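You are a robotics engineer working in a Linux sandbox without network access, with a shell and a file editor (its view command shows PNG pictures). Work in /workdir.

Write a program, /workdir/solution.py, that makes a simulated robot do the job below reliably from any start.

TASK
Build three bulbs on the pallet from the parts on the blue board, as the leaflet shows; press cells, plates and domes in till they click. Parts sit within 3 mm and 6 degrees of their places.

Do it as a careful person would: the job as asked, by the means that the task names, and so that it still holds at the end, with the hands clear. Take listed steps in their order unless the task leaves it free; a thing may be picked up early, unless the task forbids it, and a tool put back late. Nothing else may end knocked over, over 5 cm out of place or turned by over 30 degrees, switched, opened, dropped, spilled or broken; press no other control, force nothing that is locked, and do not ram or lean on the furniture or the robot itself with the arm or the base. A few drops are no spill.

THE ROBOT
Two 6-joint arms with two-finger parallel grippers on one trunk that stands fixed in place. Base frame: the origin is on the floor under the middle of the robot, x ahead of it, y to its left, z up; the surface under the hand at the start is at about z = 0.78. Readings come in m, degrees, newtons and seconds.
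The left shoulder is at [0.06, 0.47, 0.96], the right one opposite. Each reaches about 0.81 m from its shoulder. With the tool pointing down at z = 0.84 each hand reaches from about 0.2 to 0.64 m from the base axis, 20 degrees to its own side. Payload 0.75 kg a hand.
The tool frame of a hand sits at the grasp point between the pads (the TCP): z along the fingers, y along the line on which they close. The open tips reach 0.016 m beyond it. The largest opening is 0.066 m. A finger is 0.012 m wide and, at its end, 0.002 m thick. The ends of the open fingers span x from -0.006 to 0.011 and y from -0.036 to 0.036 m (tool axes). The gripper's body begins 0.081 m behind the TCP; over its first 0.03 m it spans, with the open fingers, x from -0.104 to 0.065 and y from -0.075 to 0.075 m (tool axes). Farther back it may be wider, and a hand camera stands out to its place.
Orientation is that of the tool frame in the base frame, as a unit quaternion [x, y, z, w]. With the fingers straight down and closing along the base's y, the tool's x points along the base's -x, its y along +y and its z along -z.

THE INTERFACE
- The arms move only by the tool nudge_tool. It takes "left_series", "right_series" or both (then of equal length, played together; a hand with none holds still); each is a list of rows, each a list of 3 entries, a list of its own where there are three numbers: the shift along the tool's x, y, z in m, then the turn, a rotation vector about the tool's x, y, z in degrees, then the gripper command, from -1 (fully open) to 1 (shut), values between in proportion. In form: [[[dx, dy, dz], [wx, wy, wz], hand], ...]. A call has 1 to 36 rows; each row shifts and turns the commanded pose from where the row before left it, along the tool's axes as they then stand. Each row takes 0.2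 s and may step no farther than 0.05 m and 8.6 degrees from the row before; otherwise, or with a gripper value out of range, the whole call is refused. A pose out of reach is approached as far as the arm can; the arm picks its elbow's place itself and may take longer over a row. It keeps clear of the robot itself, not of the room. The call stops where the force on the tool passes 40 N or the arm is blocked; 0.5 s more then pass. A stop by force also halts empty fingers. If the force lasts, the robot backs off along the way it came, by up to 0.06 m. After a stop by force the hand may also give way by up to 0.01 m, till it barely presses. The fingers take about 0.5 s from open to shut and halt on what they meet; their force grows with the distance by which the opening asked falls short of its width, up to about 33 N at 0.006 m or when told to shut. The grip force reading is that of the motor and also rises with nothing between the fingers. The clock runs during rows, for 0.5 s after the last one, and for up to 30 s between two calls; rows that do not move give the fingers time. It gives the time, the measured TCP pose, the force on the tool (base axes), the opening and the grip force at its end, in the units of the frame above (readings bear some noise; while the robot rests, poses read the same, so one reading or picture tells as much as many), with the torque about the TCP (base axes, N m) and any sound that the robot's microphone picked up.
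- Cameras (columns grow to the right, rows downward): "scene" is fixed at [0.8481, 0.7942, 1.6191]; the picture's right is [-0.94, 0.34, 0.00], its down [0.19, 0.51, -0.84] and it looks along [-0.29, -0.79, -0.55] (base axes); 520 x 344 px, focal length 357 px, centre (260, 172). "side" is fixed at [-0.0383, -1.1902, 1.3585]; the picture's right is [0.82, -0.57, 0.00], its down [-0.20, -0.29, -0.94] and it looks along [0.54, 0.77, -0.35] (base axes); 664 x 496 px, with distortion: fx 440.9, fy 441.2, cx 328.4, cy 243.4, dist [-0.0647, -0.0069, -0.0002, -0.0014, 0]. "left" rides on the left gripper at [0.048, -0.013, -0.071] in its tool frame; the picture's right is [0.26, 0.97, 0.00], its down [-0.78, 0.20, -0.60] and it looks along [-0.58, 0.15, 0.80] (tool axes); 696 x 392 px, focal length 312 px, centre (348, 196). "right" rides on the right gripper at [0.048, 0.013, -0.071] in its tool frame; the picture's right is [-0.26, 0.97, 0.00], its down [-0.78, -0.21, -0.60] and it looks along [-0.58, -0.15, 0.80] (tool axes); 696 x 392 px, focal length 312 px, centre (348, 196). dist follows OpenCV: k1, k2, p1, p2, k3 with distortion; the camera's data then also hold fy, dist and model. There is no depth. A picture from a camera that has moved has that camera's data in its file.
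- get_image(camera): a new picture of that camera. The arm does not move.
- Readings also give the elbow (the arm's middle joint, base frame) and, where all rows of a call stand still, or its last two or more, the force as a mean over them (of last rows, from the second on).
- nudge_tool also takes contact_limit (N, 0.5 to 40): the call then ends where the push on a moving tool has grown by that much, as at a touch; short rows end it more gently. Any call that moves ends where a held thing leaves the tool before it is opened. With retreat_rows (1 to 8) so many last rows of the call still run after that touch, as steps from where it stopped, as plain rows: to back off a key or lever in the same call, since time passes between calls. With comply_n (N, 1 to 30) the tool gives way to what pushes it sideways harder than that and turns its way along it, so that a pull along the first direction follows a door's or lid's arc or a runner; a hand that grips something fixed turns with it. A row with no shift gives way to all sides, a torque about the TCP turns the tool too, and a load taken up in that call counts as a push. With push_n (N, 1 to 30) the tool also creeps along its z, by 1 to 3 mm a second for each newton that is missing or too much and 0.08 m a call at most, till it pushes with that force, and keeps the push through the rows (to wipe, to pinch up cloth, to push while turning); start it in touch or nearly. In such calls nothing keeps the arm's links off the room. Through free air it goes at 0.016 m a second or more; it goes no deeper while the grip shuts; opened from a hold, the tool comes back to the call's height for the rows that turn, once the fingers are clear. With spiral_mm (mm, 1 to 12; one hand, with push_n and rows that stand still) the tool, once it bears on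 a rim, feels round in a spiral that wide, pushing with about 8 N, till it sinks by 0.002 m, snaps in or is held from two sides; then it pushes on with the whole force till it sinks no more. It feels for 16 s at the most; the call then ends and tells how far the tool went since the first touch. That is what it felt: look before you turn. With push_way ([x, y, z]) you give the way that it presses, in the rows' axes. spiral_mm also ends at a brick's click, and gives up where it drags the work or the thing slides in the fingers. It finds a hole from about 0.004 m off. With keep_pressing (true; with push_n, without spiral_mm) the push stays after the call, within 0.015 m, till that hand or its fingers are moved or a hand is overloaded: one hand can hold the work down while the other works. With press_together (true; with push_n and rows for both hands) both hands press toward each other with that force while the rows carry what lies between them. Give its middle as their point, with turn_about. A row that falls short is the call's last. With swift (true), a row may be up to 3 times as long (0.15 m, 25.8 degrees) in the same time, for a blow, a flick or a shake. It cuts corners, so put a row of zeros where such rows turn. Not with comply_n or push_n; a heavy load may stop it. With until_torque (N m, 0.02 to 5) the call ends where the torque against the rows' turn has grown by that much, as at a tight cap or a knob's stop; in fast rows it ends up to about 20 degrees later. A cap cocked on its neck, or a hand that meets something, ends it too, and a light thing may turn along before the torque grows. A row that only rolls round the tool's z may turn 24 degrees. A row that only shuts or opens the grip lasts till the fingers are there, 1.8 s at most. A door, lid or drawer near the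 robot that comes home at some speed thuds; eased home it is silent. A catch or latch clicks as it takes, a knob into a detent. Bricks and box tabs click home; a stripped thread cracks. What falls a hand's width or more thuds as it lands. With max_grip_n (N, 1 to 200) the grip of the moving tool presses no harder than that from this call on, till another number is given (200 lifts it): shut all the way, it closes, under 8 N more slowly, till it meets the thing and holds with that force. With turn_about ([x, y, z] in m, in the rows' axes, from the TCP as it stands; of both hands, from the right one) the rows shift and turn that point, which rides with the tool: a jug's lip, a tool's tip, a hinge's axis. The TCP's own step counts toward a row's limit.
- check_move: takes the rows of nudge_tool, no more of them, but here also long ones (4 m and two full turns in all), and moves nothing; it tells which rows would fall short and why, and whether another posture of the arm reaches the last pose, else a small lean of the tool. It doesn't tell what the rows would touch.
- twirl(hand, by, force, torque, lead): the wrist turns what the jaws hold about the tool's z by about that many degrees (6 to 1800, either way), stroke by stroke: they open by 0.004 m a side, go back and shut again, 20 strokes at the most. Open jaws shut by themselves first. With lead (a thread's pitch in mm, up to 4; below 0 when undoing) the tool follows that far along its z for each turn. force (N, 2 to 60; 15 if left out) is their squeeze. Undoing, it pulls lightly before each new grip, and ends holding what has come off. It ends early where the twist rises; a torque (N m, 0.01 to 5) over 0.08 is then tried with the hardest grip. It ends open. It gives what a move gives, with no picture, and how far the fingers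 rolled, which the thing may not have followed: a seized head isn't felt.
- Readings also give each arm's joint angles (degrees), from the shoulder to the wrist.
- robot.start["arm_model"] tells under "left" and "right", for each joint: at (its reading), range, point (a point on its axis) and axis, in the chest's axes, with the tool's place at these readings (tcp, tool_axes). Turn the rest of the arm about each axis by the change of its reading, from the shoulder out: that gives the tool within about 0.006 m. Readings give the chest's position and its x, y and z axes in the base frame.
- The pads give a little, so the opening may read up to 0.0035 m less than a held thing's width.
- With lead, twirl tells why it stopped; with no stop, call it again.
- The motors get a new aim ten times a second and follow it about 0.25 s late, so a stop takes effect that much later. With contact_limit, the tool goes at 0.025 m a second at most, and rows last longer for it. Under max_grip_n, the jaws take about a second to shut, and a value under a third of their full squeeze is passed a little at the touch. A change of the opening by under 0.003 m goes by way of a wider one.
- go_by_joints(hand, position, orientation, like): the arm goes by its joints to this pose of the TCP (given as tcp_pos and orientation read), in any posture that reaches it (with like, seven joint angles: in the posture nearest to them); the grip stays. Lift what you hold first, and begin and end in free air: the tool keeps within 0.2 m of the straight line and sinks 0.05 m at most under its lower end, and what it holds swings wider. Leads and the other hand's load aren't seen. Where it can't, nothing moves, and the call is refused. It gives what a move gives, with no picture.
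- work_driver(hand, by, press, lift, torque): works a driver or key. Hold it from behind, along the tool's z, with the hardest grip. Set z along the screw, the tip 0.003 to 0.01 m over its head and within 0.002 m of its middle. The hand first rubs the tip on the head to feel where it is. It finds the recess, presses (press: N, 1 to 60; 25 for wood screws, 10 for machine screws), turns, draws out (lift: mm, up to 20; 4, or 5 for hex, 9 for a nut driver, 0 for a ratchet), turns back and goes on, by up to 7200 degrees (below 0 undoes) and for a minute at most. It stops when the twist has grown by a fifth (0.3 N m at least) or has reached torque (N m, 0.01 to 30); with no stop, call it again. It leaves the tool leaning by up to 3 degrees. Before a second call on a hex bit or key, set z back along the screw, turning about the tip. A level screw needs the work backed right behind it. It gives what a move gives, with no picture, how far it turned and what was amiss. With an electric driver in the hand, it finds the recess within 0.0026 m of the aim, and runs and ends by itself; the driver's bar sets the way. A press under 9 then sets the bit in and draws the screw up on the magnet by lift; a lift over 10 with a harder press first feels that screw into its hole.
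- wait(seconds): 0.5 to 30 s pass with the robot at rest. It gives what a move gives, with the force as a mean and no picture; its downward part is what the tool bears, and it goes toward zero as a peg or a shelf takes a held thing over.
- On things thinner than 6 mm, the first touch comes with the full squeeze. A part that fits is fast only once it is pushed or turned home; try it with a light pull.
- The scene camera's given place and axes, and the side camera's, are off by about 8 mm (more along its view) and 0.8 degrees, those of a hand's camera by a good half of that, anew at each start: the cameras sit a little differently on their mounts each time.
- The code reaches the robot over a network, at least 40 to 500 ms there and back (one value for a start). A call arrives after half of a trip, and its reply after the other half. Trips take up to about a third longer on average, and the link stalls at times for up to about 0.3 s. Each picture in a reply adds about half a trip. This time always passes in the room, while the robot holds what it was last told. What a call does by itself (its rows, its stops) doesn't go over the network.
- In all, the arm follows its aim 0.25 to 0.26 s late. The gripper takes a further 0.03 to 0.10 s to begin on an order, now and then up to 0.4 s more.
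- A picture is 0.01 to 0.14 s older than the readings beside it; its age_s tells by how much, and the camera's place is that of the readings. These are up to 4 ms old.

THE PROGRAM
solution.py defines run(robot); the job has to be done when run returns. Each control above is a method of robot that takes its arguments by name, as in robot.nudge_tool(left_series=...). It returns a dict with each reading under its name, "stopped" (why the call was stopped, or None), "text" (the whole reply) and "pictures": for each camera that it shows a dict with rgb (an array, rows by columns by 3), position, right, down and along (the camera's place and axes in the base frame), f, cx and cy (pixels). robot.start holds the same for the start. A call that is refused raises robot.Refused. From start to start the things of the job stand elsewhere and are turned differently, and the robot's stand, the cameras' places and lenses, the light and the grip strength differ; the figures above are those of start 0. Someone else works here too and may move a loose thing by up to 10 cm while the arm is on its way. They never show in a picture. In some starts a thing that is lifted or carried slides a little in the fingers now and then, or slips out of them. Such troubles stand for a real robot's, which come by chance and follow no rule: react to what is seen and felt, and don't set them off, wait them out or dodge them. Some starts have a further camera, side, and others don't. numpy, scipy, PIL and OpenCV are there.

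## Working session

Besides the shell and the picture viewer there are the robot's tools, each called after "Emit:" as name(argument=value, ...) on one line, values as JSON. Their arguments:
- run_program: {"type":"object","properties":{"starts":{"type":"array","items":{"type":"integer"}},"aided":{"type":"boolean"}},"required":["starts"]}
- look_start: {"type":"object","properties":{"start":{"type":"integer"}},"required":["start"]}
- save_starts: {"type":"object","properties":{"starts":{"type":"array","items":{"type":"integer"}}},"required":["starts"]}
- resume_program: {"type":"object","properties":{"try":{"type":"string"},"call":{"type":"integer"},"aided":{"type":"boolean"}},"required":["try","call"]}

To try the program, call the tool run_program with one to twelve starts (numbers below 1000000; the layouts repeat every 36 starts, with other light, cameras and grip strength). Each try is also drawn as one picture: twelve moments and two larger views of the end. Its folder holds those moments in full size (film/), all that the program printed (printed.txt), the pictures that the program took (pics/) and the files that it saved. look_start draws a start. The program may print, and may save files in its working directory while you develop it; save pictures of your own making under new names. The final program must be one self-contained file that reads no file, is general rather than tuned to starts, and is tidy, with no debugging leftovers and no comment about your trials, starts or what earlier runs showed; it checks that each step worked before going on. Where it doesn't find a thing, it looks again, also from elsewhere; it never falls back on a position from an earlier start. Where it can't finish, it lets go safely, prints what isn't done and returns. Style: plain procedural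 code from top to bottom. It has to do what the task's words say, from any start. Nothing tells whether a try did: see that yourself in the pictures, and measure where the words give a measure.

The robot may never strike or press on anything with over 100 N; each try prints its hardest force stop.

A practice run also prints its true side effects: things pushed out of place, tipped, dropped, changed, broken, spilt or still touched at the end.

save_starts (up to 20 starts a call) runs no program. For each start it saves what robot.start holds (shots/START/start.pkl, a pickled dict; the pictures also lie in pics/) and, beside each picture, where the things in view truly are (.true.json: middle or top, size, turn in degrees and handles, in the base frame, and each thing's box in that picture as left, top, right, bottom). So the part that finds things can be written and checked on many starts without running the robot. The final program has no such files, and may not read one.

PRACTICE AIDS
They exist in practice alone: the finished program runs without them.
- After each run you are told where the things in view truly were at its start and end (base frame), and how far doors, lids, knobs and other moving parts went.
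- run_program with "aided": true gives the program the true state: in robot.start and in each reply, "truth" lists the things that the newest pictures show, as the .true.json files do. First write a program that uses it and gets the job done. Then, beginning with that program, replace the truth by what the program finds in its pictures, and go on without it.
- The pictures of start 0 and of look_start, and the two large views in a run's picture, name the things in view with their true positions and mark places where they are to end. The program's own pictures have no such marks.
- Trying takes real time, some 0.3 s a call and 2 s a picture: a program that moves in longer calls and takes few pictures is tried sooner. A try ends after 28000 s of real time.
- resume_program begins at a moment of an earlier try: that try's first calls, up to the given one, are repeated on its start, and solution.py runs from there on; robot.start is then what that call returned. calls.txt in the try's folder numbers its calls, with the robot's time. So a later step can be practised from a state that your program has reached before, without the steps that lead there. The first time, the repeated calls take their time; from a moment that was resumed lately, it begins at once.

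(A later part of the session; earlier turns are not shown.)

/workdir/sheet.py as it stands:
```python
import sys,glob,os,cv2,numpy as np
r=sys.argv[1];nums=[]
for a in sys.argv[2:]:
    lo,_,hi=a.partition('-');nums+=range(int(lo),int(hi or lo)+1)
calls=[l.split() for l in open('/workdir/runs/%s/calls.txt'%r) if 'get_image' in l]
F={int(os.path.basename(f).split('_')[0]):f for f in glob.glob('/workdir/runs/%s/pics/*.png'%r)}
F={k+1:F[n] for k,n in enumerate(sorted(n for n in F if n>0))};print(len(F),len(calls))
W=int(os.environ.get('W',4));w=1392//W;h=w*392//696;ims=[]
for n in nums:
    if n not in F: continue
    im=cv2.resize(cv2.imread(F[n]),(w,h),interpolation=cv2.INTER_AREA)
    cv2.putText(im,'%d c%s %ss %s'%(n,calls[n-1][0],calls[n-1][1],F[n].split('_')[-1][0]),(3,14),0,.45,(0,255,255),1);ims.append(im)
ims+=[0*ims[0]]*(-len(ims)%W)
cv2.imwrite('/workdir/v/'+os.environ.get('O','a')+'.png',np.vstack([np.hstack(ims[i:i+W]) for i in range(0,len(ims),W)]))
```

Emit:
run_program(starts=[253,256,247,250,255,259,260,264,238,240,241], aided=true)

```text
start 253: the program ran to its end; ended at 1491 s after 640 calls; force stops 0; side effects: none; picture: runs/045_start253/film.png
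truly, at the start (base frame, m): white housing middle [0.437, 0.16, 0.824], turned -90.0 degrees; white housing middle [0.525, 0.233, 0.805], turned -48.0 degrees; white housing middle [0.331, 0.205, 0.824], turned 3.0 degrees; wired cell middle [0.353, 0.108, 0.825], turned -97.0 degrees; light plate middle [0.322, -0.07, 0.804], turned -167.0 degrees; opal dome middle [0.437, -0.26, 0.815], turned -90.0 degrees; wired cell middle [0.336, -0.005, 0.825], turned 19.0 degrees; light plate middle [0.32, -0.238, 0.801], turned 132.0 degrees; opal dome middle [0.42, -0.47, 0.8], turned -98.0 degrees; wired cell middle [0.244, 0.11, 0.817], turned 88.0 degrees; light plate middle [0.3, -0.336, 0.801], turned -95.0 degrees; opal dome middle [0.296, -0.435, 0.808], turned -70.0 degrees; blue kit board middle [0.375, -0.05, 0.796], turned -90.0 degrees; bulb pallet middle [0.433, -0.05, 0.816], turned -90.0 degrees; bulb leaflet middle [0.622, -0.061, 0.913], turned -90.0 degrees
truly, at the end (base frame, m): white housing middle [0.433, -0.051, 0.849], turned -138.0 degrees; white housing middle [0.433, -0.145, 0.849], turned 134.0 degrees; white housing middle [0.433, 0.046, 0.849], turned -38.0 degrees; wired cell middle [0.434, 0.045, 0.84], turned -48.0 degrees; light plate middle [0.433, 0.046, 0.886], turned 165.0 degrees; opal dome middle [0.433, -0.051, 0.903], turned 169.0 degrees; wired cell middle [0.433, -0.143, 0.84], turned 77.0 degrees; light plate middle [0.433, -0.051, 0.886], turned 121.0 degrees; opal dome middle [0.433, -0.145, 0.903], turned -99.0 degrees; wired cell middle [0.434, -0.05, 0.84], turned 32.0 degrees; light plate middle [0.433, -0.145, 0.886], turned -154.0 degrees; opal dome middle [0.39, -0.275, 0.808], turned -39.0 degrees; battery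 middle [0.288, -0.68, 0.793], turned -4.0 degrees; driver board middle [0.362, -0.682, 0.786], turned to -0.0 degrees (shut 0.0, open 170.0); driver board middle [0.309, -0.7, 0.786], turned to -0.0 degrees (shut 0.0, open 170.0); battery middle [0.387, -0.704, 0.793], turned 174.0 degrees
truly, parts that move: driver board turns from 0 (shut) to 170 (open) degrees: -0 at the start, -0 to -0 on the way, -0 at the end; driver board turns from 0 (shut) to 170 (open) degrees: -0 at the start, -0 to -0 on the way, -0 at the end; driver board turns from 0 (shut) to 170 (open) degrees: -0 at the start, -0 to -0 on the way, -0 at the end; green press button slides from 0 (shut) to 5 (open) mm: -0 at the start, -0 to -0 on the way, -0 at the end; press ram slides from 0 (shut) to 105 (open) mm: 0 at the start, 0 to 0 on the way, 0 at the end; driver board turns from 0 (shut) to 170 (open) degrees: 0 at the start, 0 to 0 on the way, 0 at the end; battery lead turns from 0 (shut) to 110 (open) degrees: -0 at the start, -0 to -0 on the way, -0 at the end
Not done: bulb 1 has no dome clicked in
END h3 c3 p3 d2 calls 640 t 1491 cpu 108 MB 332

start 256: the program ran to its end; ended at 915 s after 487 calls; force stops 0; side effects: none; picture: runs/045_start256/film.png
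truly, at the start (base frame, m): white housing middle [0.347, -0.046, 0.81], turned 130.0 degrees; white housing middle [0.458, 0.275, 0.802], turned 157.0 degrees; white housing middle [0.293, 0.195, 0.824], turned -35.0 degrees; wired cell middle [0.347, 0.085, 0.825], turned -115.0 degrees; light plate middle [0.271, -0.185, 0.801], turned -94.0 degrees; opal dome middle [0.437, -0.36, 0.815], turned -90.0 degrees; wired cell middle [0.527, -0.173, 0.813], turned 91.0 degrees; light plate middle [0.305, -0.28, 0.804], turned -20.0 degrees; opal dome middle [0.348, -0.378, 0.813], turned -59.0 degrees; wired cell middle [0.297, 0.084, 0.825], turned -138.0 degrees; light plate middle [0.363, -0.567, 0.787], turned -139.0 degrees; opal dome middle [0.53, -0.496, 0.8], turned -162.0 degrees; bulb pallet middle [0.433, -0.15, 0.816], turned -90.0 degrees; blue kit board middle [0.375, -0.15, 0.796], turned -90.0 degrees; bulb leaflet middle [0.625, -0.15, 0.913], turned -90.0 degrees
truly, at the end (base frame, m): white housing middle [0.435, -0.242, 0.849], turned 76.0 degrees; white housing middle [0.437, -0.147, 0.849], turned 10.0 degrees; white housing middle [0.44, -0.051, 0.849], turned -86.0 degrees; wired cell middle [0.437, -0.148, 0.84], turned -105.0 degrees; light plate middle [0.44, -0.051, 0.886], turned 156.0 degrees; opal dome middle [0.435, -0.242, 0.903], turned -111.0 degrees; wired cell middle [0.434, -0.243, 0.84], turned -134.0 degrees; light plate middle [0.435, -0.242, 0.886], turned -19.0 degrees; opal dome middle [0.44, -0.051, 0.903], turned -8.0 degrees; wired cell middle [0.439, -0.052, 0.84], turned -151.0 degrees; light plate middle [0.437, -0.147, 0.886], turned -69.0 degrees; opal dome middle [0.437, -0.147, 0.903], turned -121.0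 degrees; green press button middle [0.646, -0.491, 0.857], slid to -0.0 (shut 0.0, open 0.005); battery middle [0.288, -0.78, 0.793], turned -4.0 degrees; driver board middle [0.362, -0.782, 0.786], turned to -0.0 degrees (shut 0.0, open 170.0); blue kit board middle [0.375, -0.15, 0.796], turned -90.0 degrees
truly, parts that move: green press button slides from 0 (shut) to 5 (open) mm: -0 at the start, -0 to -0 on the way, -0 at the end; driver board turns from 0 (shut) to 170 (open) degrees: -0 at the start, -0 to -0 on the way, -0 at the end; press ram slides from 0 (shut) to 105 (open) mm: 0 at the start, 0 to 0 on the way, 0 at the end; battery lead turns from 0 (shut) to 110 (open) degrees: -0 at the start, -0 to -0 on the way, -0 at the end; driver board turns from 0 (shut) to 170 (open) degrees: -0 at the start, -0 to -0 on the way, -0 at the end; driver board turns from 0 (shut) to 170 (open) degrees: -0 at the start, -0 to -0 on the way, -0 at the end
All three bulbs are built.
END h3 c3 p3 d3 calls 487 t 915 cpu 82 MB 370

start 247: the program ran to its end; ended at 710 s after 351 calls; force stops 0; side effects: none; picture: runs/045_start247/film.png
truly, at the start (base frame, m): white housing middle [0.375, 0.271, 0.802], turned -9.0 degrees; white housing middle [0.516, 0.058, 0.824], turned 55.0 degrees; white housing middle [0.376, 0.095, 0.824], turned -35.0 degrees; wired cell middle [0.292, 0.086, 0.817], turned -140.0 degrees; light plate middle [0.394, -0.188, 0.801], turned 4.0 degrees; opal dome middle [0.487, -0.36, 0.815], turned -90.0 degrees; wired cell middle [0.292, -0.294, 0.817], turned 96.0 degrees; light plate middle [0.355, -0.28, 0.804], turned -20.0 degrees; opal dome middle [0.479, -0.556, 0.804], turned -42.0 degrees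; wired cell middle [0.294, -0.154, 0.817], turned -29.0 degrees; light plate middle [0.355, -0.375, 0.804], turned 50.0 degrees; opal dome middle [0.578, -0.486, 0.802], turned 177.0 degrees; blue kit board middle [0.425, -0.15, 0.796], turned -90.0 degrees; bulb pallet middle [0.483, -0.15, 0.816], turned -90.0 degrees; bulb leaflet middle [0.675, -0.15, 0.913], turned -90.0 degrees
truly, at the end (base frame, m): white housing middle [0.483, -0.15, 0.849], turned -141.0 degrees; white housing middle [0.483, -0.056, 0.849], turned 48.0 degrees; white housing middle [0.483, -0.246, 0.849], turned -97.0 degrees; wired cell middle [0.482, -0.057, 0.84], turned -132.0 degrees; light plate middle [0.483, -0.056, 0.886], turned 46.0 degrees; opal dome middle [0.483, -0.246, 0.903], turned -110.0 degrees; wired cell middle [0.484, -0.245, 0.84], turned 27.0 degrees; light plate middle [0.483, -0.15, 0.886], turned 28.0 degrees; opal dome middle [0.483, -0.15, 0.903], turned 38.0 degrees; wired cell middle [0.482, -0.151, 0.84], turned -131.0 degrees; light plate middle [0.483, -0.246, 0.886], turned 79.0 degrees; opal dome middle [0.483, -0.056, 0.903], turned -171.0 degrees; battery middle [0.338, -0.78, 0.793], turned -4.0 degrees; driver board middle [0.412, -0.782, 0.786], turned to -0.0 degrees (shut 0.0, open 170.0); driver board middle [0.359, -0.8, 0.786], turned to -0.0 degrees (shut 0.0, open 170.0)
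truly, parts that move: driver board turns from 0 (shut) to 170 (open) degrees: -0 at the start, -0 to -0 on the way, -0 at the end; driver board turns from 0 (shut) to 170 (open) degrees: -0 at the start, -0 to -0 on the way, -0 at the end; driver board turns from 0 (shut) to 170 (open) degrees: -0 at the start, -0 to -0 on the way, -0 at the end; green press button slides from 0 (shut) to 5 (open) mm: -0 at the start, -0 to -0 on the way, -0 at the end; press ram slides from 0 (shut) to 105 (open) mm: 0 at the start, 0 to 0 on the way, 0 at the end
All three bulbs are built.
END h3 c3 p3 d3 calls 351 t 710 cpu 62 MB 366

start 250: the program ran to its end; ended at 1209 s after 561 calls; force stops 0; side effects: none; picture: runs/045_start250/film.png
truly, at the start (base frame, m): white housing middle [0.349, 0.162, 0.824], turned 23.0 degrees; white housing middle [0.553, 0.336, 0.803], turned 71.0 degrees; white housing middle [0.287, 0.327, 0.824], turned -49.0 degrees; wired cell middle [0.545, 0.241, 0.817], turned 115.0 degrees; light plate middle [0.293, -0.061, 0.803], turned 132.0 degrees; opal dome middle [0.259, -0.291, 0.81], turned -37.0 degrees; wired cell middle [0.232, 0.019, 0.817], turned -97.0 degrees; light plate middle [0.292, -0.173, 0.804], turned -19.0 degrees; opal dome middle [0.525, -0.389, 0.804], turned -122.0 degrees; wired cell middle [0.366, -0.293, 0.825], turned -179.0 degrees; light plate middle [0.422, -0.467, 0.787], turned 93.0 degrees; opal dome middle [0.297, -0.473, 0.8], turned 150.0 degrees; bulb pallet middle [0.433, -0.05, 0.816], turned -90.0 degrees; blue kit board middle [0.375, -0.05, 0.796], turned -90.0 degrees; bulb leaflet middle [0.609, -0.054, 0.913], turned -90.0 degrees; empty housing middle [0.735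, 0.348, 0.812], turned -35.0 degrees
truly, at the end (base frame, m): white housing middle [0.433, -0.05, 0.849], turned 112.0 degrees; white housing middle [0.433, -0.145, 0.849], turned 2.0 degrees; white housing middle [0.432, 0.045, 0.849], turned -17.0 degrees; wired cell middle [0.432, 0.046, 0.84], turned 124.0 degrees; light plate middle [0.432, 0.045, 0.886], turned -154.0 degrees; opal dome middle [0.433, -0.05, 0.903], turned 144.0 degrees; wired cell middle [0.432, -0.051, 0.84], turned -128.0 degrees; light plate middle [0.433, -0.05, 0.886], turned -55.0 degrees; opal dome middle [0.432, 0.045, 0.903], turned -41.0 degrees; wired cell middle [0.432, -0.146, 0.84], turned -167.0 degrees; light plate middle [0.433, -0.145, 0.886], turned 175.0 degrees; opal dome middle [0.433, -0.145, 0.903], turned -170.0 degrees; battery middle [0.288, -0.68, 0.793], turned -4.0 degrees; driver board middle [0.309, -0.7, 0.786], turned to -0.0 degrees (shut 0.0, open 170.0); driver board middle [0.362, -0.682, 0.786], turned to -0.0 degrees (shut 0.0, open 170.0); battery middle [0.387, -0.704, 0.793], turned 174.0 degrees
truly, parts that move: driver board turns from 0 (shut) to 170 (open) degrees: -0 at the start, -0 to -0 on the way, -0 at the end; driver board turns from 0 (shut) to 170 (open) degrees: -0 at the start, -0 to -0 on the way, -0 at the end; driver board turns from 0 (shut) to 170 (open) degrees: -0 at the start, -0 to -0 on the way, -0 at the end; green press button slides from 0 (shut) to 5 (open) mm: -0 at the start, -0 to -0 on the way, -0 at the end; press ram slides from 0 (shut) to 105 (open) mm: 0 at the start, 0 to 0 on the way, 0 at the end; battery lead turns from 0 (shut) to 110 (open) degrees: 0 at the start, 0 to 0 on the way, 0 at the end
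All three bulbs are built.
END h3 c3 p3 d3 calls 561 t 1209 cpu 83 MB 458

start 255: the program ran to its end; ended at 1125 s after 542 calls; force stops 0; side effects: none; picture: runs/045_start255/film.png
truly, at the start (base frame, m): white housing middle [0.437, 0.16, 0.824], turned -90.0 degrees; white housing middle [0.486, 0.254, 0.824], turned -104.0 degrees; white housing middle [0.366, 0.325, 0.824], turned -90.0 degrees; wired cell middle [0.335, -0.002, 0.825], turned -170.0 degrees; light plate middle [0.264, 0.028, 0.795], turned -30.0 degrees; opal dome middle [0.437, -0.26, 0.815], turned -90.0 degrees; wired cell middle [0.273, 0.142, 0.825], turned 64.0 degrees; light plate middle [0.305, -0.18, 0.804], turned -20.0 degrees; opal dome middle [0.497, -0.422, 0.805], turned -171.0 degrees; wired cell middle [0.525, -0.204, 0.813], turned -153.0 degrees; light plate middle [0.264, -0.28, 0.799], turned -87.0 degrees; opal dome middle [0.323, -0.445, 0.806], turned 142.0 degrees; blue kit board middle [0.375, -0.05, 0.796], turned -90.0 degrees; bulb pallet middle [0.433, -0.05, 0.816], turned -90.0 degrees; bulb leaflet middle [0.625, -0.05, 0.913], turned -90.0 degrees; green press button middle [0.646, -0.391, 0.857], slid to -0.0 (shut 0.0, open 0.005)
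truly, at the end (base frame, m): white housing middle [0.434, 0.044, 0.849], turned -96.0 degrees; white housing middle [0.433, -0.051, 0.849], turned -165.0 degrees; white housing middle [0.433, -0.146, 0.849], turned -158.0 degrees; wired cell middle [0.432, -0.052, 0.84], turned -130.0 degrees; light plate middle [0.434, 0.044, 0.886], turned -9.0 degrees; opal dome middle [0.433, -0.051, 0.903], turned -90.0 degrees; wired cell middle [0.433, 0.045, 0.84], turned 136.0 degrees; light plate middle [0.433, -0.146, 0.886], turned -20.0 degrees; opal dome middle [0.434, 0.044, 0.903], turned -72.0 degrees; wired cell middle [0.433, -0.147, 0.84], turned -134.0 degrees; light plate middle [0.433, -0.051, 0.886], turned 154.0 degrees; opal dome middle [0.433, -0.146, 0.903], turned -128.0 degrees; battery middle [0.288, -0.68, 0.793], turned -4.0 degrees; driver board middle [0.309, -0.7, 0.786], turned to -0.0 degrees (shut 0.0, open 170.0); driver board middle [0.362, -0.682, 0.786], turned to -0.0 degrees (shut 0.0, open 170.0); battery middle [0.387, -0.704, 0.793], turned 174.0 degrees
truly, parts that move: green press button slides from 0 (shut) to 5 (open) mm: -0 at the start, -0 to -0 on the way, -0 at the end; driver board turns from 0 (shut) to 170 (open) degrees: -0 at the start, -0 to -0 on the way, -0 at the end; driver board turns from 0 (shut) to 170 (open) degrees: -0 at the start, -0 to -0 on the way, -0 at the end; driver board turns from 0 (shut) to 170 (open) degrees: -0 at the start, -0 to -0 on the way, -0 at the end; press ram slides from 0 (shut) to 105 (open) mm: 0 at the start, 0 to 0 on the way, 0 at the end; battery lead turns from 0 (shut) to 110 (open) degrees: -0 at the start, -0 to -0 on the way, -0 at the end; battery lead turns from 0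 (shut) to 110 (open) degrees: 0 at the start, 0 to 0 on the way, 0 at the end
All three bulbs are built.
END h3 c3 p3 d3 calls 542 t 1125 cpu 96 MB 454

start 259: the program ran to its end; ended at 956 s after 454 calls; force stops 0; side effects: none; picture: runs/045_start259/film.png
truly, at the start (base frame, m): white housing middle [0.451, 0.14, 0.824], turned -2.0 degrees; white housing middle [0.645, 0.277, 0.816], turned 57.0 degrees; white housing middle [0.42, 0.266, 0.824], turned -47.0 degrees; wired cell middle [0.434, 0.078, 0.825], turned 3.0 degrees; light plate middle [0.431, -0.08, 0.795], turned -84.0 degrees; opal dome middle [0.574, -0.375, 0.812], turned 20.0 degrees; wired cell middle [0.382, 0.12, 0.825], turned -94.0 degrees; light plate middle [0.417, -0.217, 0.804], turned 2.0 degrees; opal dome middle [0.455, -0.528, 0.8], turned 176.0 degrees; wired cell middle [0.332, -0.233, 0.817], turned -7.0 degrees; light plate middle [0.435, -0.313, 0.802], turned -4.0 degrees; opal dome middle [0.42, -0.428, 0.815], turned -90.0 degrees; blue kit board middle [0.475, -0.1, 0.796], turned -90.0 degrees; bulb pallet middle [0.533, -0.1, 0.816], turned -90.0 degrees
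truly, at the end (base frame, m): white housing middle [0.533, -0.194, 0.849], turned 19.0 degrees; white housing middle [0.532, -0.005, 0.849], turned 23.0 degrees; white housing middle [0.534, -0.1, 0.849], turned -39.0 degrees; wired cell middle [0.533, -0.005, 0.84], turned -37.0 degrees; light plate middle [0.533, -0.194, 0.886], turned -74.0 degrees; opal dome middle [0.532, -0.005, 0.903], turned 10.0 degrees; wired cell middle [0.533, -0.101, 0.84], turned -134.0 degrees; light plate middle [0.532, -0.005, 0.886], turned 129.0 degrees; opal dome middle [0.534, -0.1, 0.903], turned 165.0 degrees; wired cell middle [0.534, -0.194, 0.84], turned 33.0 degrees; light plate middle [0.534, -0.1, 0.886], turned 34.0 degrees; opal dome middle [0.533, -0.194, 0.903], turned -109.0 degrees; battery middle [0.388, -0.73, 0.793], turned -4.0 degrees; driver board middle [0.409, -0.75, 0.786], turned to -0.0 degrees (shut 0.0, open 170.0); driver board middle [0.462, -0.732, 0.786], turned to -0.0 degrees (shut 0.0, open 170.0); battery middle [0.487, -0.754, 0.793], turned 174.0 degrees
truly, parts that move: driver board turns from 0 (shut) to 170 (open) degrees: -0 at the start, -0 to -0 on the way, -0 at the end; green press button slides from 0 (shut) to 5 (open) mm: -0 at the start, -0 to -0 on the way, -0 at the end; press ram slides from 0 (shut) to 105 (open) mm: 0 at the start, 0 to 0 on the way, 0 at the end; driver board turns from 0 (shut) to 170 (open) degrees: -0 at the start, -0 to -0 on the way, -0 at the end; driver board turns from 0 (shut) to 170 (open) degrees: -0 at the start, -0 to -0 on the way, -0 at the end; battery lead turns from 0 (shut) to 110 (open) degrees: 0 at the start, 0 to 0 on the way, -0 at the end
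All three bulbs are built.
END h3 c3 p3 d3 calls 454 t 956 cpu 53 MB 402

start 260: the program ran to its end; ended at 1165 s after 562 calls; force stops 0; side effects: none; picture: runs/045_start260/film.png
truly, at the start (base frame, m): white housing middle [0.537, 0.16, 0.824], turned -90.0 degrees; white housing middle [0.566, 0.325, 0.824], turned 109.0 degrees; white housing middle [0.384, 0.235, 0.824], turned -130.0 degrees; wired cell middle [0.442, 0.123, 0.825], turned 101.0 degrees; light plate middle [0.358, -0.025, 0.795], turned 2.0 degrees; opal dome middle [0.537, -0.26, 0.815], turned -90.0 degrees; wired cell middle [0.459, 0.019, 0.825], turned -60.0 degrees; light plate middle [0.475, -0.404, 0.799], turned -40.0 degrees; opal dome middle [0.451, -0.302, 0.812], turned 14.0 degrees; wired cell middle [0.341, 0.062, 0.817], turned -124.0 degrees; light plate middle [0.63, -0.384, 0.787], turned -22.0 degrees; opal dome middle [0.357, -0.421, 0.805], turned 89.0 degrees; blue kit board middle [0.475, -0.05, 0.796], turned -90.0 degrees; bulb pallet middle [0.533, -0.05, 0.816], turned -90.0 degrees; bulb leaflet middle [0.717, -0.015, 0.913], turned -88.0 degrees
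truly, at the end (base frame, m): white housing middle [0.533, 0.045, 0.849], turned -114.0 degrees; white housing middle [0.532, -0.051, 0.849], turned 126.0 degrees; white housing middle [0.533, -0.146, 0.849], turned 51.0 degrees; wired cell middle [0.533, 0.046, 0.84], turned 89.0 degrees; light plate middle [0.533, 0.045, 0.886], turned -8.0 degrees; opal dome middle [0.533, 0.045, 0.903], turned -148.0 degrees; wired cell middle [0.533, -0.052, 0.84], turned -73.0 degrees; light plate middle [0.532, -0.051, 0.886], turned 28.0 degrees; opal dome middle [0.532, -0.051, 0.903], turned 83.0 degrees; wired cell middle [0.532, -0.146, 0.84], turned -153.0 degrees; light plate middle [0.533, -0.146, 0.886], turned -3.0 degrees; opal dome middle [0.533, -0.146, 0.903], turned -52.0 degrees; battery middle [0.388, -0.681, 0.793], turned -4.0 degrees; driver board middle [0.409, -0.7, 0.786], turned to -0.0 degrees (shut 0.0, open 170.0); driver board middle [0.462, -0.682, 0.786], turned to -0.0 degrees (shut 0.0, open 170.0); battery middle [0.487, -0.704, 0.793], turned 174.0 degrees
truly, parts that move: driver board turns from 0 (shut) to 170 (open) degrees: -0 at the start, -0 to -0 on the way, -0 at the end; driver board turns from 0 (shut) to 170 (open) degrees: -0 at the start, -0 to -0 on the way, -0 at the end; driver board turns from 0 (shut) to 170 (open) degrees: -0 at the start, -0 to -0 on the way, -0 at the end; green press button slides from 0 (shut) to 5 (open) mm: -0 at the start, -0 to -0 on the way, -0 at the end; press ram slides from 0 (shut) to 105 (open) mm: 0 at the start, 0 to 0 on the way, 0 at the end; battery lead turns from 0 (shut) to 110 (open) degrees: -0 at the start, -0 to -0 on the way, 0 at the end
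All three bulbs are built.
END h3 c3 p3 d3 calls 562 t 1165 cpu 99 MB 395

start 264: the program ran to its end; ended at 1353 s after 757 calls; force stops 0; side effects: none; picture: runs/045_start264/film.png
truly, at the start (base frame, m): white housing middle [0.408, 0.115, 0.824], turned 121.0 degrees; white housing middle [0.579, 0.176, 0.816], turned -154.0 degrees; white housing middle [0.295, 0.266, 0.803], turned -99.0 degrees; wired cell middle [0.43, 0.197, 0.825], turned -116.0 degrees; light plate middle [0.281, -0.17, 0.802], turned 15.0 degrees; opal dome middle [0.437, -0.36, 0.815], turned -90.0 degrees; wired cell middle [0.363, -0.141, 0.825], turned 64.0 degrees; light plate middle [0.26, -0.261, 0.797], turned -168.0 degrees; opal dome middle [0.416, -0.54, 0.806], turned 40.0 degrees; wired cell middle [0.288, 0.06, 0.825], turned 91.0 degrees; light plate middle [0.53, -0.484, 0.787], turned 67.0 degrees; opal dome middle [0.285, -0.553, 0.805], turned -26.0 degrees; bulb pallet middle [0.433, -0.15, 0.816], turned -90.0 degrees; blue kit board middle [0.375, -0.15, 0.796], turned -90.0 degrees; bulb leaflet middle [0.615, -0.113, 0.913], turned -88.0 degrees; empty housing middle [0.735, 0.248, 0.812], turned -35.0 degrees
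truly, at the end (base frame, m): white housing middle [0.435, -0.148, 0.849], turned 129.0 degrees; white housing middle [0.434, -0.053, 0.849], turned -162.0 degrees; white housing middle [0.436, -0.243, 0.849], turned 128.0 degrees; wired cell middle [0.433, -0.052, 0.84], turned 141.0 degrees; light plate middle [0.434, -0.053, 0.886], turned -87.0 degrees; opal dome middle [0.436, -0.243, 0.903], turned -110.0 degrees; wired cell middle [0.437, -0.242, 0.84], turned 53.0 degrees; light plate middle [0.436, -0.243, 0.886], turned -106.0 degrees; opal dome middle [0.434, -0.053, 0.903], turned 152.0 degrees; wired cell middle [0.436, -0.147, 0.84], turned 49.0 degrees; light plate middle [0.435, -0.148, 0.886], turned 111.0 degrees; opal dome middle [0.435, -0.148, 0.903], turned 73.0 degrees; battery middle [0.288, -0.78, 0.793], turned -4.0 degrees; green press button middle [0.646, -0.491, 0.857], slid to -0.0 (shut 0.0, open 0.005); blue kit board middle [0.375, -0.15, 0.796], turned -90.0 degrees; driver board middle [0.362, -0.782, 0.786], turned to -0.0 degrees (shut 0.0, open 170.0)
truly, parts that move: green press button slides from 0 (shut) to 5 (open) mm: -0 at the start, -0 to -0 on the way, -0 at the end; driver board turns from 0 (shut) to 170 (open) degrees: -0 at the start, -0 to -0 on the way, -0 at the end; press ram slides from 0 (shut) to 105 (open) mm: 0 at the start, 0 to 0 on the way, 0 at the end; driver board turns from 0 (shut) to 170 (open) degrees: -0 at the start, -0 to -0 on the way, -0 at the end; driver board turns from 0 (shut) to 170 (open) degrees: -0 at the start, -0 to -0 on the way, -0 at the end; battery lead turns from 0 (shut) to 110 (open) degrees: 0 at the start, 0 to 0 on the way, -0 at the end
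All three bulbs are built.
END h3 c3 p3 d3 calls 757 t 1353 cpu 123 MB 457

start 238: the program ran to its end; ended at 965 s after 434 calls; force stops 0; side effects: none; picture: runs/045_start238/film.png
truly, at the start (base frame, m): white housing middle [0.274, 0.078, 0.824], turned 83.0 degrees; white housing middle [0.45, 0.379, 0.802], turned 166.0 degrees; white housing middle [0.285, 0.257, 0.824], turned 118.0 degrees; wired cell middle [0.416, 0.259, 0.825], turned 31.0 degrees; light plate middle [0.283, -0.074, 0.803], turned 175.0 degrees; opal dome middle [0.485, -0.324, 0.808], turned 34.0 degrees; wired cell middle [0.241, 0.177, 0.817], turned -20.0 degrees; light plate middle [0.272, -0.231, 0.795], turned 28.0 degrees; opal dome middle [0.508, -0.436, 0.804], turned 126.0 degrees; wired cell middle [0.319, 0.168, 0.825], turned -113.0 degrees; light plate middle [0.373, -0.334, 0.795], turned -134.0 degrees; opal dome middle [0.352, -0.449, 0.805], turned -14.0 degrees; blue kit board middle [0.375, -0.05, 0.796], turned -90.0 degrees; bulb pallet middle [0.433, -0.05, 0.816], turned -90.0 degrees; bulb leaflet middle [0.616, -0.012, 0.913], turned -89.0 degrees; empty housing middle [0.736, 0.348, 0.812], turned -35.0 degrees
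truly, at the end (base frame, m): white housing middle [0.433, -0.146, 0.849], turned 53.0 degrees; white housing middle [0.433, -0.051, 0.849], turned -83.0 degrees; white housing middle [0.433, 0.044, 0.849], turned 63.0 degrees; wired cell middle [0.434, 0.044, 0.84], turned -18.0 degrees; light plate middle [0.433, 0.044, 0.886], turned -121.0 degrees; opal dome middle [0.433, -0.051, 0.903], turned 63.0 degrees; wired cell middle [0.433, -0.052, 0.84], turned -61.0 degrees; light plate middle [0.433, -0.146, 0.886], turned 28.0 degrees; opal dome middle [0.433, 0.044, 0.903], turned -135.0 degrees; wired cell middle [0.431, -0.146, 0.84], turned -164.0 degrees; light plate middle [0.433, -0.051, 0.886], turned -55.0 degrees; opal dome middle [0.433, -0.146, 0.903], turned 66.0 degrees; battery middle [0.288, -0.68, 0.793], turned -4.0 degrees; driver board middle [0.362, -0.682, 0.786], turned to -0.0 degrees (shut 0.0, open 170.0); driver board middle [0.309, -0.7, 0.786], turned to -0.0 degrees (shut 0.0, open 170.0); battery middle [0.387, -0.704, 0.793], turned 174.0 degrees
truly, parts that move: driver board turns from 0 (shut) to 170 (open) degrees: -0 at the start, -0 to -0 on the way, -0 at the end; driver board turns from 0 (shut) to 170 (open) degrees: -0 at the start, -0 to -0 on the way, -0 at the end; driver board turns from 0 (shut) to 170 (open) degrees: -0 at the start, -0 to -0 on the way, -0 at the end; green press button slides from 0 (shut) to 5 (open) mm: -0 at the start, -0 to -0 on the way, -0 at the end; press ram slides from 0 (shut) to 105 (open) mm: 0 at the start, 0 to 0 on the way, 0 at the end; battery lead turns from 0 (shut) to 110 (open) degrees: -0 at the start, -0 to -0 on the way, 0 at the end
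All three bulbs are built.
END h3 c3 p3 d3 calls 434 t 965 cpu 74 MB 318

start 240: the program ran to its end; ended at 761 s after 415 calls; force stops 0; side effects: none; picture: runs/045_start240/film.png
truly, at the start (base frame, m): white housing middle [0.437, 0.06, 0.824], turned -90.0 degrees; white housing middle [0.463, 0.214, 0.824], turned -84.0 degrees; white housing middle [0.305, 0.225, 0.824], turned -65.0 degrees; wired cell middle [0.365, -0.14, 0.825], turned 82.0 degrees; light plate middle [0.305, -0.185, 0.804], turned -90.0 degrees; opal dome middle [0.437, -0.36, 0.815], turned -90.0 degrees; wired cell middle [0.524, -0.117, 0.811], turned 96.0 degrees; light plate middle [0.321, -0.299, 0.803], turned -165.0 degrees; opal dome middle [0.437, -0.472, 0.815], turned -90.0 degrees; wired cell middle [0.24, -0.246, 0.817], turned -83.0 degrees; light plate middle [0.534, -0.471, 0.787], turned 94.0 degrees; opal dome middle [0.372, -0.564, 0.802], turned -164.0 degrees; bulb pallet middle [0.433, -0.15, 0.816], turned -90.0 degrees; blue kit board middle [0.375, -0.15, 0.796], turned -90.0 degrees; bulb leaflet middle [0.625, -0.15, 0.913], turned -90.0 degrees
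truly, at the end (base frame, m): white housing middle [0.432, -0.15, 0.849], turned -88.0 degrees; white housing middle [0.433, -0.055, 0.849], turned -73.0 degrees; white housing middle [0.433, -0.245, 0.849], turned -143.0 degrees; wired cell middle [0.431, -0.055, 0.84], turned -178.0 degrees; light plate middle [0.433, -0.245, 0.886], turned -90.0 degrees; opal dome middle [0.433, -0.055, 0.903], turned -91.0 degrees; wired cell middle [0.432, -0.246, 0.84], turned -160.0 degrees; light plate middle [0.433, -0.055, 0.886], turned -95.0 degrees; opal dome middle [0.433, -0.245, 0.903], turned -60.0 degrees; wired cell middle [0.431, -0.15, 0.84], turned -151.0 degrees; light plate middle [0.432, -0.15, 0.886], turned 135.0 degrees; opal dome middle [0.432, -0.15, 0.903], turned -94.0 degrees; battery middle [0.288, -0.78, 0.793], turned -4.0 degrees; driver board middle [0.362, -0.782, 0.786], turned to -0.0 degrees (shut 0.0, open 170.0); driver board middle [0.309, -0.8, 0.786], turned to -0.0 degrees (shut 0.0, open 170.0); green press button middle [0.646, -0.491, 0.857], slid to -0.0 (shut 0.0, open 0.005)
truly, parts that move: green press button slides from 0 (shut) to 5 (open) mm: -0 at the start, -0 to -0 on the way, -0 at the end; driver board turns from 0 (shut) to 170 (open) degrees: -0 at the start, -0 to -0 on the way, -0 at the end; press ram slides from 0 (shut) to 105 (open) mm: 0 at the start, 0 to 0 on the way, 0 at the end; driver board turns from 0 (shut) to 170 (open) degrees: -0 at the start, -0 to -0 on the way, -0 at the end; driver board turns from 0 (shut) to 170 (open) degrees: -0 at the start, -0 to -0 on the way, -0 at the end; battery lead turns from 0 (shut) to 110 (open) degrees: -0 at the start, -0 to -0 on the way, -0 at the end;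 battery lead turns from 0 (shut) to 110 (open) degrees: 0 at the start, 0 to 0 on the way, 0 at the end
All three bulbs are built.
END h3 c3 p3 d3 calls 415 t 761 cpu 63 MB 400

start 241: the program ran to its end; ended at 905 s after 464 calls; force stops 0; side effects: none; picture: runs/045_start241/film.png
truly, at the start (base frame, m): white housing middle [0.437, 0.06, 0.824], turned -90.0 degrees; white housing middle [0.569, 0.155, 0.816], turned 52.0 degrees; white housing middle [0.341, 0.114, 0.824], turned 13.0 degrees; wired cell middle [0.436, 0.201, 0.825], turned 117.0 degrees; light plate middle [0.276, -0.17, 0.801], turned 116.0 degrees; opal dome middle [0.531, -0.43, 0.8], turned -1.0 degrees; wired cell middle [0.343, -0.026, 0.825], turned 43.0 degrees; light plate middle [0.305, -0.28, 0.804], turned -20.0 degrees; opal dome middle [0.415, -0.561, 0.804], turned 132.0 degrees; wired cell middle [0.356, -0.148, 0.825], turned -64.0 degrees; light plate middle [0.332, -0.373, 0.803], turned -85.0 degrees; opal dome middle [0.32, -0.478, 0.815], turned -90.0 degrees; blue kit board middle [0.375, -0.15, 0.796], turned -90.0 degrees; bulb pallet middle [0.433, -0.15, 0.816], turned -90.0 degrees; bulb leaflet middle [0.615, -0.155, 0.913], turned -90.0 degrees
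truly, at the end (base frame, m): white housing middle [0.433, -0.245, 0.849], turned -102.0 degrees; white housing middle [0.434, -0.055, 0.849], turned 56.0 degrees; white housing middle [0.434, -0.15, 0.849], turned 25.0 degrees; wired cell middle [0.433, -0.054, 0.84], turned 138.0 degrees; light plate middle [0.434, -0.055, 0.886], turned 29.0 degrees; opal dome middle [0.434, -0.055, 0.903], turned 43.0 degrees; wired cell middle [0.434, -0.149, 0.84], turned 53.0 degrees; light plate middle [0.434, -0.15, 0.886], turned -21.0 degrees; opal dome middle [0.433, -0.245, 0.903], turned -148.0 degrees; wired cell middle [0.432, -0.245, 0.84], turned -178.0 degrees; light plate middle [0.433, -0.245, 0.886], turned -15.0 degrees; opal dome middle [0.434, -0.15, 0.903], turned -50.0 degrees; green press button middle [0.646, -0.491, 0.857], slid to -0.0 (shut 0.0, open 0.005); battery middle [0.288, -0.78, 0.793], turned -4.0 degrees; driver board middle [0.362, -0.782, 0.786], turned to -0.0 degrees (shut 0.0, open 170.0); blue kit board middle [0.375, -0.15, 0.796], turned -90.0 degrees
truly, parts that move: green press button slides from 0 (shut) to 5 (open) mm: -0 at the start, -0 to -0 on the way, -0 at the end; driver board turns from 0 (shut) to 170 (open) degrees: -0 at the start, -0 to -0 on the way, -0 at the end; press ram slides from 0 (shut) to 105 (open) mm: 0 at the start, 0 to 0 on the way, 0 at the end; driver board turns from 0 (shut) to 170 (open) degrees: -0 at the start, -0 to -0 on the way, -0 at the end; driver board turns from 0 (shut) to 170 (open) degrees: -0 at the start, -0 to -0 on the way, -0 at the end; battery lead turns from 0 (shut) to 110 (open) degrees: 0 at the start, 0 to 0 on the way, 0 at the end; driver board turns from 0 (shut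) to 170 (open) degrees: 0 at the start, 0 to 0 on the way, 0 at the end
All three bulbs are built.
END h3 c3 p3 d3 calls 464 t 905 cpu 66 MB 329
```

```bash
cd /workdir; grep -n "STEP\|PLAN\|picked\|PUT\|SURVEY\|stock\|STIR\|SABO\|PRESS\|NEW\|grip" runs/045_start253/log.txt | tail -70 | cut -c1-220
```

```text
151:  PLAN right cell w40 lean 30 h60 cost 2.3 from [-130.8  158.4  780.4] t1 to 1 t0 wrist [518.1  16.6  39.3 -31.5] [472.5  -9.2  34.3  16.5]
157:    grip 16.8
160:  picked True
171:  PUT cell aim [0.0 0.0] True foot [-1.0 -0.9 10.7] open 16.8
172:STEP call 204 t 498 cpu 54
179:  PRESS cell True
180:STEP call 211 t 510 cpu 54
181:  PLAN right cell w40 lean 15 h60 cost 1.3 from [-39.9  44.8 788.6] t1 to 2 t0 wrist [528.7 -14.7  65.4  69.7] [461.5  -0.4  49.8   1.5]
187:    grip 16.8
190:  picked True
199:  SABOTAGE ('cell', 2) False
200:STEP call 229 t 545 cpu 56
208:  PRESS cell True
209:STEP call 236 t 558 cpu 56
211:  PLAN left plate w26 lean 30 h9 cost 1.6 from [-53.8 -21.1 796.8] t17 to 0 t0 wrist [510.3  11.1  35.6 -57.6] [474.7  -1.3  34.8   2.3]
217:    grip 8.8
220:  picked True
231:  PUT plate aim [0.0 0.0] True foot [ 0.6 -0.3  0.7] open 8.8
232:STEP call 257 t 599 cpu 57
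234:  PLAN right plate w26 lean 15 h9 cost 0.5 from [ -55.0 -189.3  793.8] t11 to 1 t0 wrist [341.6  -0.1  38.0 -18.1] [528.1   0.5  59.9  -1.9]
240:    grip 8.8
243:  picked True
254:  PUT plate aim [0.0 0.0] True foot [-1.0 -0.8  0.8] open 8.8
255:STEP call 279 t 640 cpu 58
256:  PLAN right plate w26 lean 0 h9 cost 0.3 from [ -74.7 -287.3  794.2] t12 to 2 t0 wrist [290.1 -17.6  42.0 -47.1] [518.0   0.0  73.9   1.1]
262:    grip 8.8
265:  picked True
280:  PUT plate aim [0.0 0.0] True foot [-0.5 -0.4  0.5] open 8.8
281:STEP call 310 t 689 cpu 59
282:  PLAN right dome w66 lean 30 h8 cost 2.5 from [ -78.1 -378.9  789.9] t15 to 0 t0 wrist [251.0 -23.8  40.9 132.3] [543.8  -3.4  46.7   6.6]
288:    grip 61.2
291:  picked True
294:STEP call 321 t 715 cpu 59
295:  SURVEY from pic 61
298:      NEW opal dome [   9.0 -225.0  809.0] tilt 154 yaw -44.0
323:stock d [  45 -419] t0 m1.01 | d [   9 -225] t156 m0.75 | d [  65 -209] t0 m0.75
324:STEP call 363 t 807 cpu 66
325:  PLAN right dome w66 lean 30 h8 cost 5.0 from [  65.2 -208.9  795.2] t0 to 1 t0 wrist [ 499.0   22.3   80.7 -139.4] [470.8   1.7  35.6  -3.1]
331:    grip 61.2
334:  picked True
347:  PUT dome aim [0.0 0.0] True foot [-2.0 -0.3  0.4] open 61.0
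348:STEP call 386 t 858 cpu 67
349:  PLAN right dome w66 lean 0 h8 cost 0.2 from [  44.7 -419.4  781.4] t0 to 2 t0 wrist [366.0  -0.0  43.9 -39.4] [520.8   0.0  75.6   1.1]
351:      NEW opal dome [  15.0 -225.0  808.0] tilt 169 yaw -39.0
356:    grip 60.8
359:  picked True
374:  PUT dome aim [0.0 0.0] True foot [0.3 0.5 0.5] open 60.2
375:STEP call 411 t 901 cpu 68
376:  SURVEY from pic 87
401:stock d [  15 -225] t168 m0.72
413:stock d [  15 -225] t169 m0.72
414:STEP call 467 t 1039 cpu 76
415:  SURVEY from pic 113
440:stock d [  15 -225] t168 m0.69
452:stock d [  12 -226] t7 m0.78
453:STEP call 523 t 1181 cpu 86
454:  PLAN right dome w66 lean 30 h8 cost 2.9 from [  13.8 -225.6  812.0] t7 to 0 t0 wrist [ 356.8   42.7   48.5 -128.1] [543.6  -3.4  46.6   6.7]
458:  picked False
459:STEP call 525 t 1189 cpu 86
460:  SURVEY from pic 140
485:stock d [  15 -225] t168 m0.66
497:stock d [  15 -225] t170 m0.69
498:STEP call 581 t 1331 cpu 97
499:  SURVEY from pic 166
524:stock d [  15 -225] t167 m0.72
536:stock d [  11 -226] t7 m0.79
537:STEP call 637 t 1474 cpu 108
538:  PLAN right dome w66 lean 30 h8 cost 3.2 from [  13.7 -225.7  812.6] t7 to 0 t0 wrist [ 409.0   28.3   63.5 -140.6] [543.6  -3.4  46.6   6.7]
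542:  picked False
543:STEP call 639 t 1483 cpu 108
```

```bash
cd /workdir; for r in runs/045_start*/; do echo "== $r"; grep "SABO\|STIR\|PRESS\|onseat cell\|SURVEY\|picked False\|STRAI" $r/log.txt | grep -v "views . merit 0.[0-2]" | cut -c1-130 | awk '{$1=$1};1' | sed 's/onseat cell/os/; s/views . //; s/err .*tilt/true/' | tr '\n' ';' | cut -c1-1500; echo; done
```

```text
== runs/045_start238/
picked False;SURVEY from pic 24;PRESS cell True;SABOTAGE ('cell', 0) False;PRESS cell True;SABOTAGE ('cell', 2) False;PRESS cell True;

== runs/045_start240/
SABOTAGE ('cell', 0) False;PRESS cell True;SABOTAGE ('cell', 2) False;PRESS cell True;PRESS cell True;

== runs/045_start241/
SABOTAGE ('cell', 0) True;PRESS cell True;PRESS cell True;SABOTAGE ('cell', 2) False;os 2 merit 1.03 False [-2.0 2.7 14.3] tilt 14.3 true 14.3/13 foot 814;PRESS cell False;STIR 2;os 2 merit 1.26 False [-4.5 0.6 2.2] tilt 4.3 true 4.3/0 foot 805;STIR 2;os 2 merit 1.20 True [-0.1 -0.1 1.6] tilt 0.3 true 0.3/0 foot 805;PRESS cell True;picked False;SURVEY from pic 69;

== runs/045_start247/
SABOTAGE ('cell', 0) False;PRESS cell True;PRESS cell True;SABOTAGE ('cell', 2) False;PRESS cell True;

== runs/045_start250/
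SURVEY from pic 38;SABOTAGE ('cell', 0) False;PRESS cell True;PRESS cell True;SABOTAGE ('cell', 2) False;os 2 merit 1.19 True [-3.5 -1.5 2.2] tilt 4.2 true 4.2/0 foot 805;PRESS cell False;PRESS cell True;SURVEY from pic 86;

== runs/045_start253/
SABOTAGE ('cell', 0) False;PRESS cell True;PRESS cell True;SABOTAGE ('cell', 2) False;PRESS cell True;SURVEY from pic 61;SURVEY from pic 87;SURVEY from pic 113;picked False;SURVEY from pic 140;SURVEY from pic 166;picked False;

== runs/045_start255/
SURVEY from pic 26;SURVEY from pic 49;PRESS cell True;SABOTAGE ('cell', 0) False;PRESS cell True;SABOTAGE ('cell', 2) True;PRESS cell True;

== runs/045_start256/
SURVEY from pic 38;SABOTAGE ('cell', 0) True;PRESS cell True;PRESS cell True;SABOTAGE ('cell', 2) False;PRESS cell True;

== runs/045_start259/
SABOTAGE ('cell', 0) False;PRESS cell True;PRESS cell True;SABOTAGE ('cell', 2) False;PRESS cell True;

== runs/045_start260/
SURVEY from pic 32;SURVEY from pic 59;SABOTAGE ('cell', 0) False;PRESS cell True;PRESS cell True;SABOTAGE ('cell', 2) True;PRESS cell True;

== runs/045_start264/
SURVEY from pic 45;SABOTAGE ('cell', 0) False;PRESS cell True;PRESS cell True;SABOTAGE ('cell', 2) False;os 2 merit 0.58 False [ 1.9 4.8 19.1] tilt 12.3;PRESS cell False;SURVEY from pic 83;os 2 merit 1.04 False [ 6.8 4.3 16.8] tilt 17.4 true 17.4/14 foot 814;STIR 2;os 2 merit 0.64 False [-2.6 1.8 20.4] tilt 15.0 true 15.0/13 foot 814;STIR 2;os 2 merit 1.33 True [0.2 0.5 2.1] tilt 3.6 true 3.6/0 foot 805;PRESS cell True;PRESS dome True;PRESS dome False;PRESS dome True;
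```

```bash
cd /workdir; sed -n 281,300p runs/045_start253/log.txt | cut -c1-220; sed -n 308,326p runs/045_start253/calls.txt | cut -c1-250; O=a python3 sheet.py 045_start253 58-61 118-119 137-139
```

```text
STEP call 310 t 689 cpu 59
  PLAN right dome w66 lean 30 h8 cost 2.5 from [ -78.1 -378.9  789.9] t15 to 0 t0 wrist [251.0 -23.8  40.9 132.3] [543.8  -3.4  46.7   6.6]
    arrive r [-0.3  0.2 -8.4 -0.8  0.5 -0.5] bias [ 0.3  1.1  0.2 -1.1 -2.0  1.9]
    look pic 59 call 312 marks (13, 13) shift [ 0.1 -0.2  0.0]
    refit dome True merit 1.02 moved [-0.1  0.0  0.3  0.0  0.0  0.0] foot [ -78.2 -378.9  790.2] err [-0.1  1.1  1.9] tilt 14.6/17 foot 776
    trace -0.6,-11.8,-51.4 1.1,-3.9,-16.3 -0.1,-1.7,-4.4 0.3,-0.2,-1.3
    settle True 3 calls miss [ 0.3 -0.2 -1.3 -1.4  0.3 -0.1] z 804.1
    grip 61.2
    look pic 60 call 318 marks (6, 6) shift [-0.0 -0.1  0.0]
    hold pic 60 merit 0.66 seen 70 open 61.2 moved [-1.4  0.1  1.0 -0.0 -0.0  0.0] err [-0.2 -0.4  1.0] tilt 13.6/16 foot 816
  picked True
      call 319 nudge_tool {} stopped: stopped in row 18 (right hand): the held thing left the tool; the commanded pose is now the measured one heard: thud
    arrive r [ 96.1 342.6 -22.8   3.9 -19.1  95.4] bias [ 0.5  1.1 -0.5 -0.9 -1.1  2.2]
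STEP call 321 t 715 cpu 59
  SURVEY from pic 61
    arrive r [-6.6  7.1  2.1 -0.7 -1.3  0.8] bias [ 2.5 -0.1  0.8 -1.0 -1.7  2.5]
    arrive l [-0.1 -1.2 -2.0 -0.1  0.4 -0.4] bias [-0.9 -0.3  0.3  0.1 -0.8 -0.5]
      NEW opal dome [   9.0 -225.0  809.0] tilt 154 yaw -44.0
    arrive l [ 2.8  2.7  2.8  0.2 -0.8  0.9] bias [-0.5 -0.3 -0.1  0.4 -1.1 -1.1]
    arrive l [-3.0  2.4  4.9 -0.4 -0.3 -0.4] bias [-0.2 -1.2  0.3  0.2 -0.8 -0.4]
308 684.2 s nudge_tool
309 686.4 s nudge_tool
310 689.0 s nudge_tool
311 695.5 s nudge_tool
312 695.8 s get_image
313 698.6 s nudge_tool
314 700.4 s nudge_tool
315 701.6 s nudge_tool
316 703.2 s nudge_tool
317 705.4 s nudge_tool
318 705.7 s get_image
319 710.3 s nudge_tool
320 712.5 s nudge_tool
321 715.1 s nudge_tool
322 720.3 s nudge_tool
323 724.1 s nudge_tool
324 724.4 s get_image
325 727.4 s nudge_tool
326 727.7 s get_image
192 192
```

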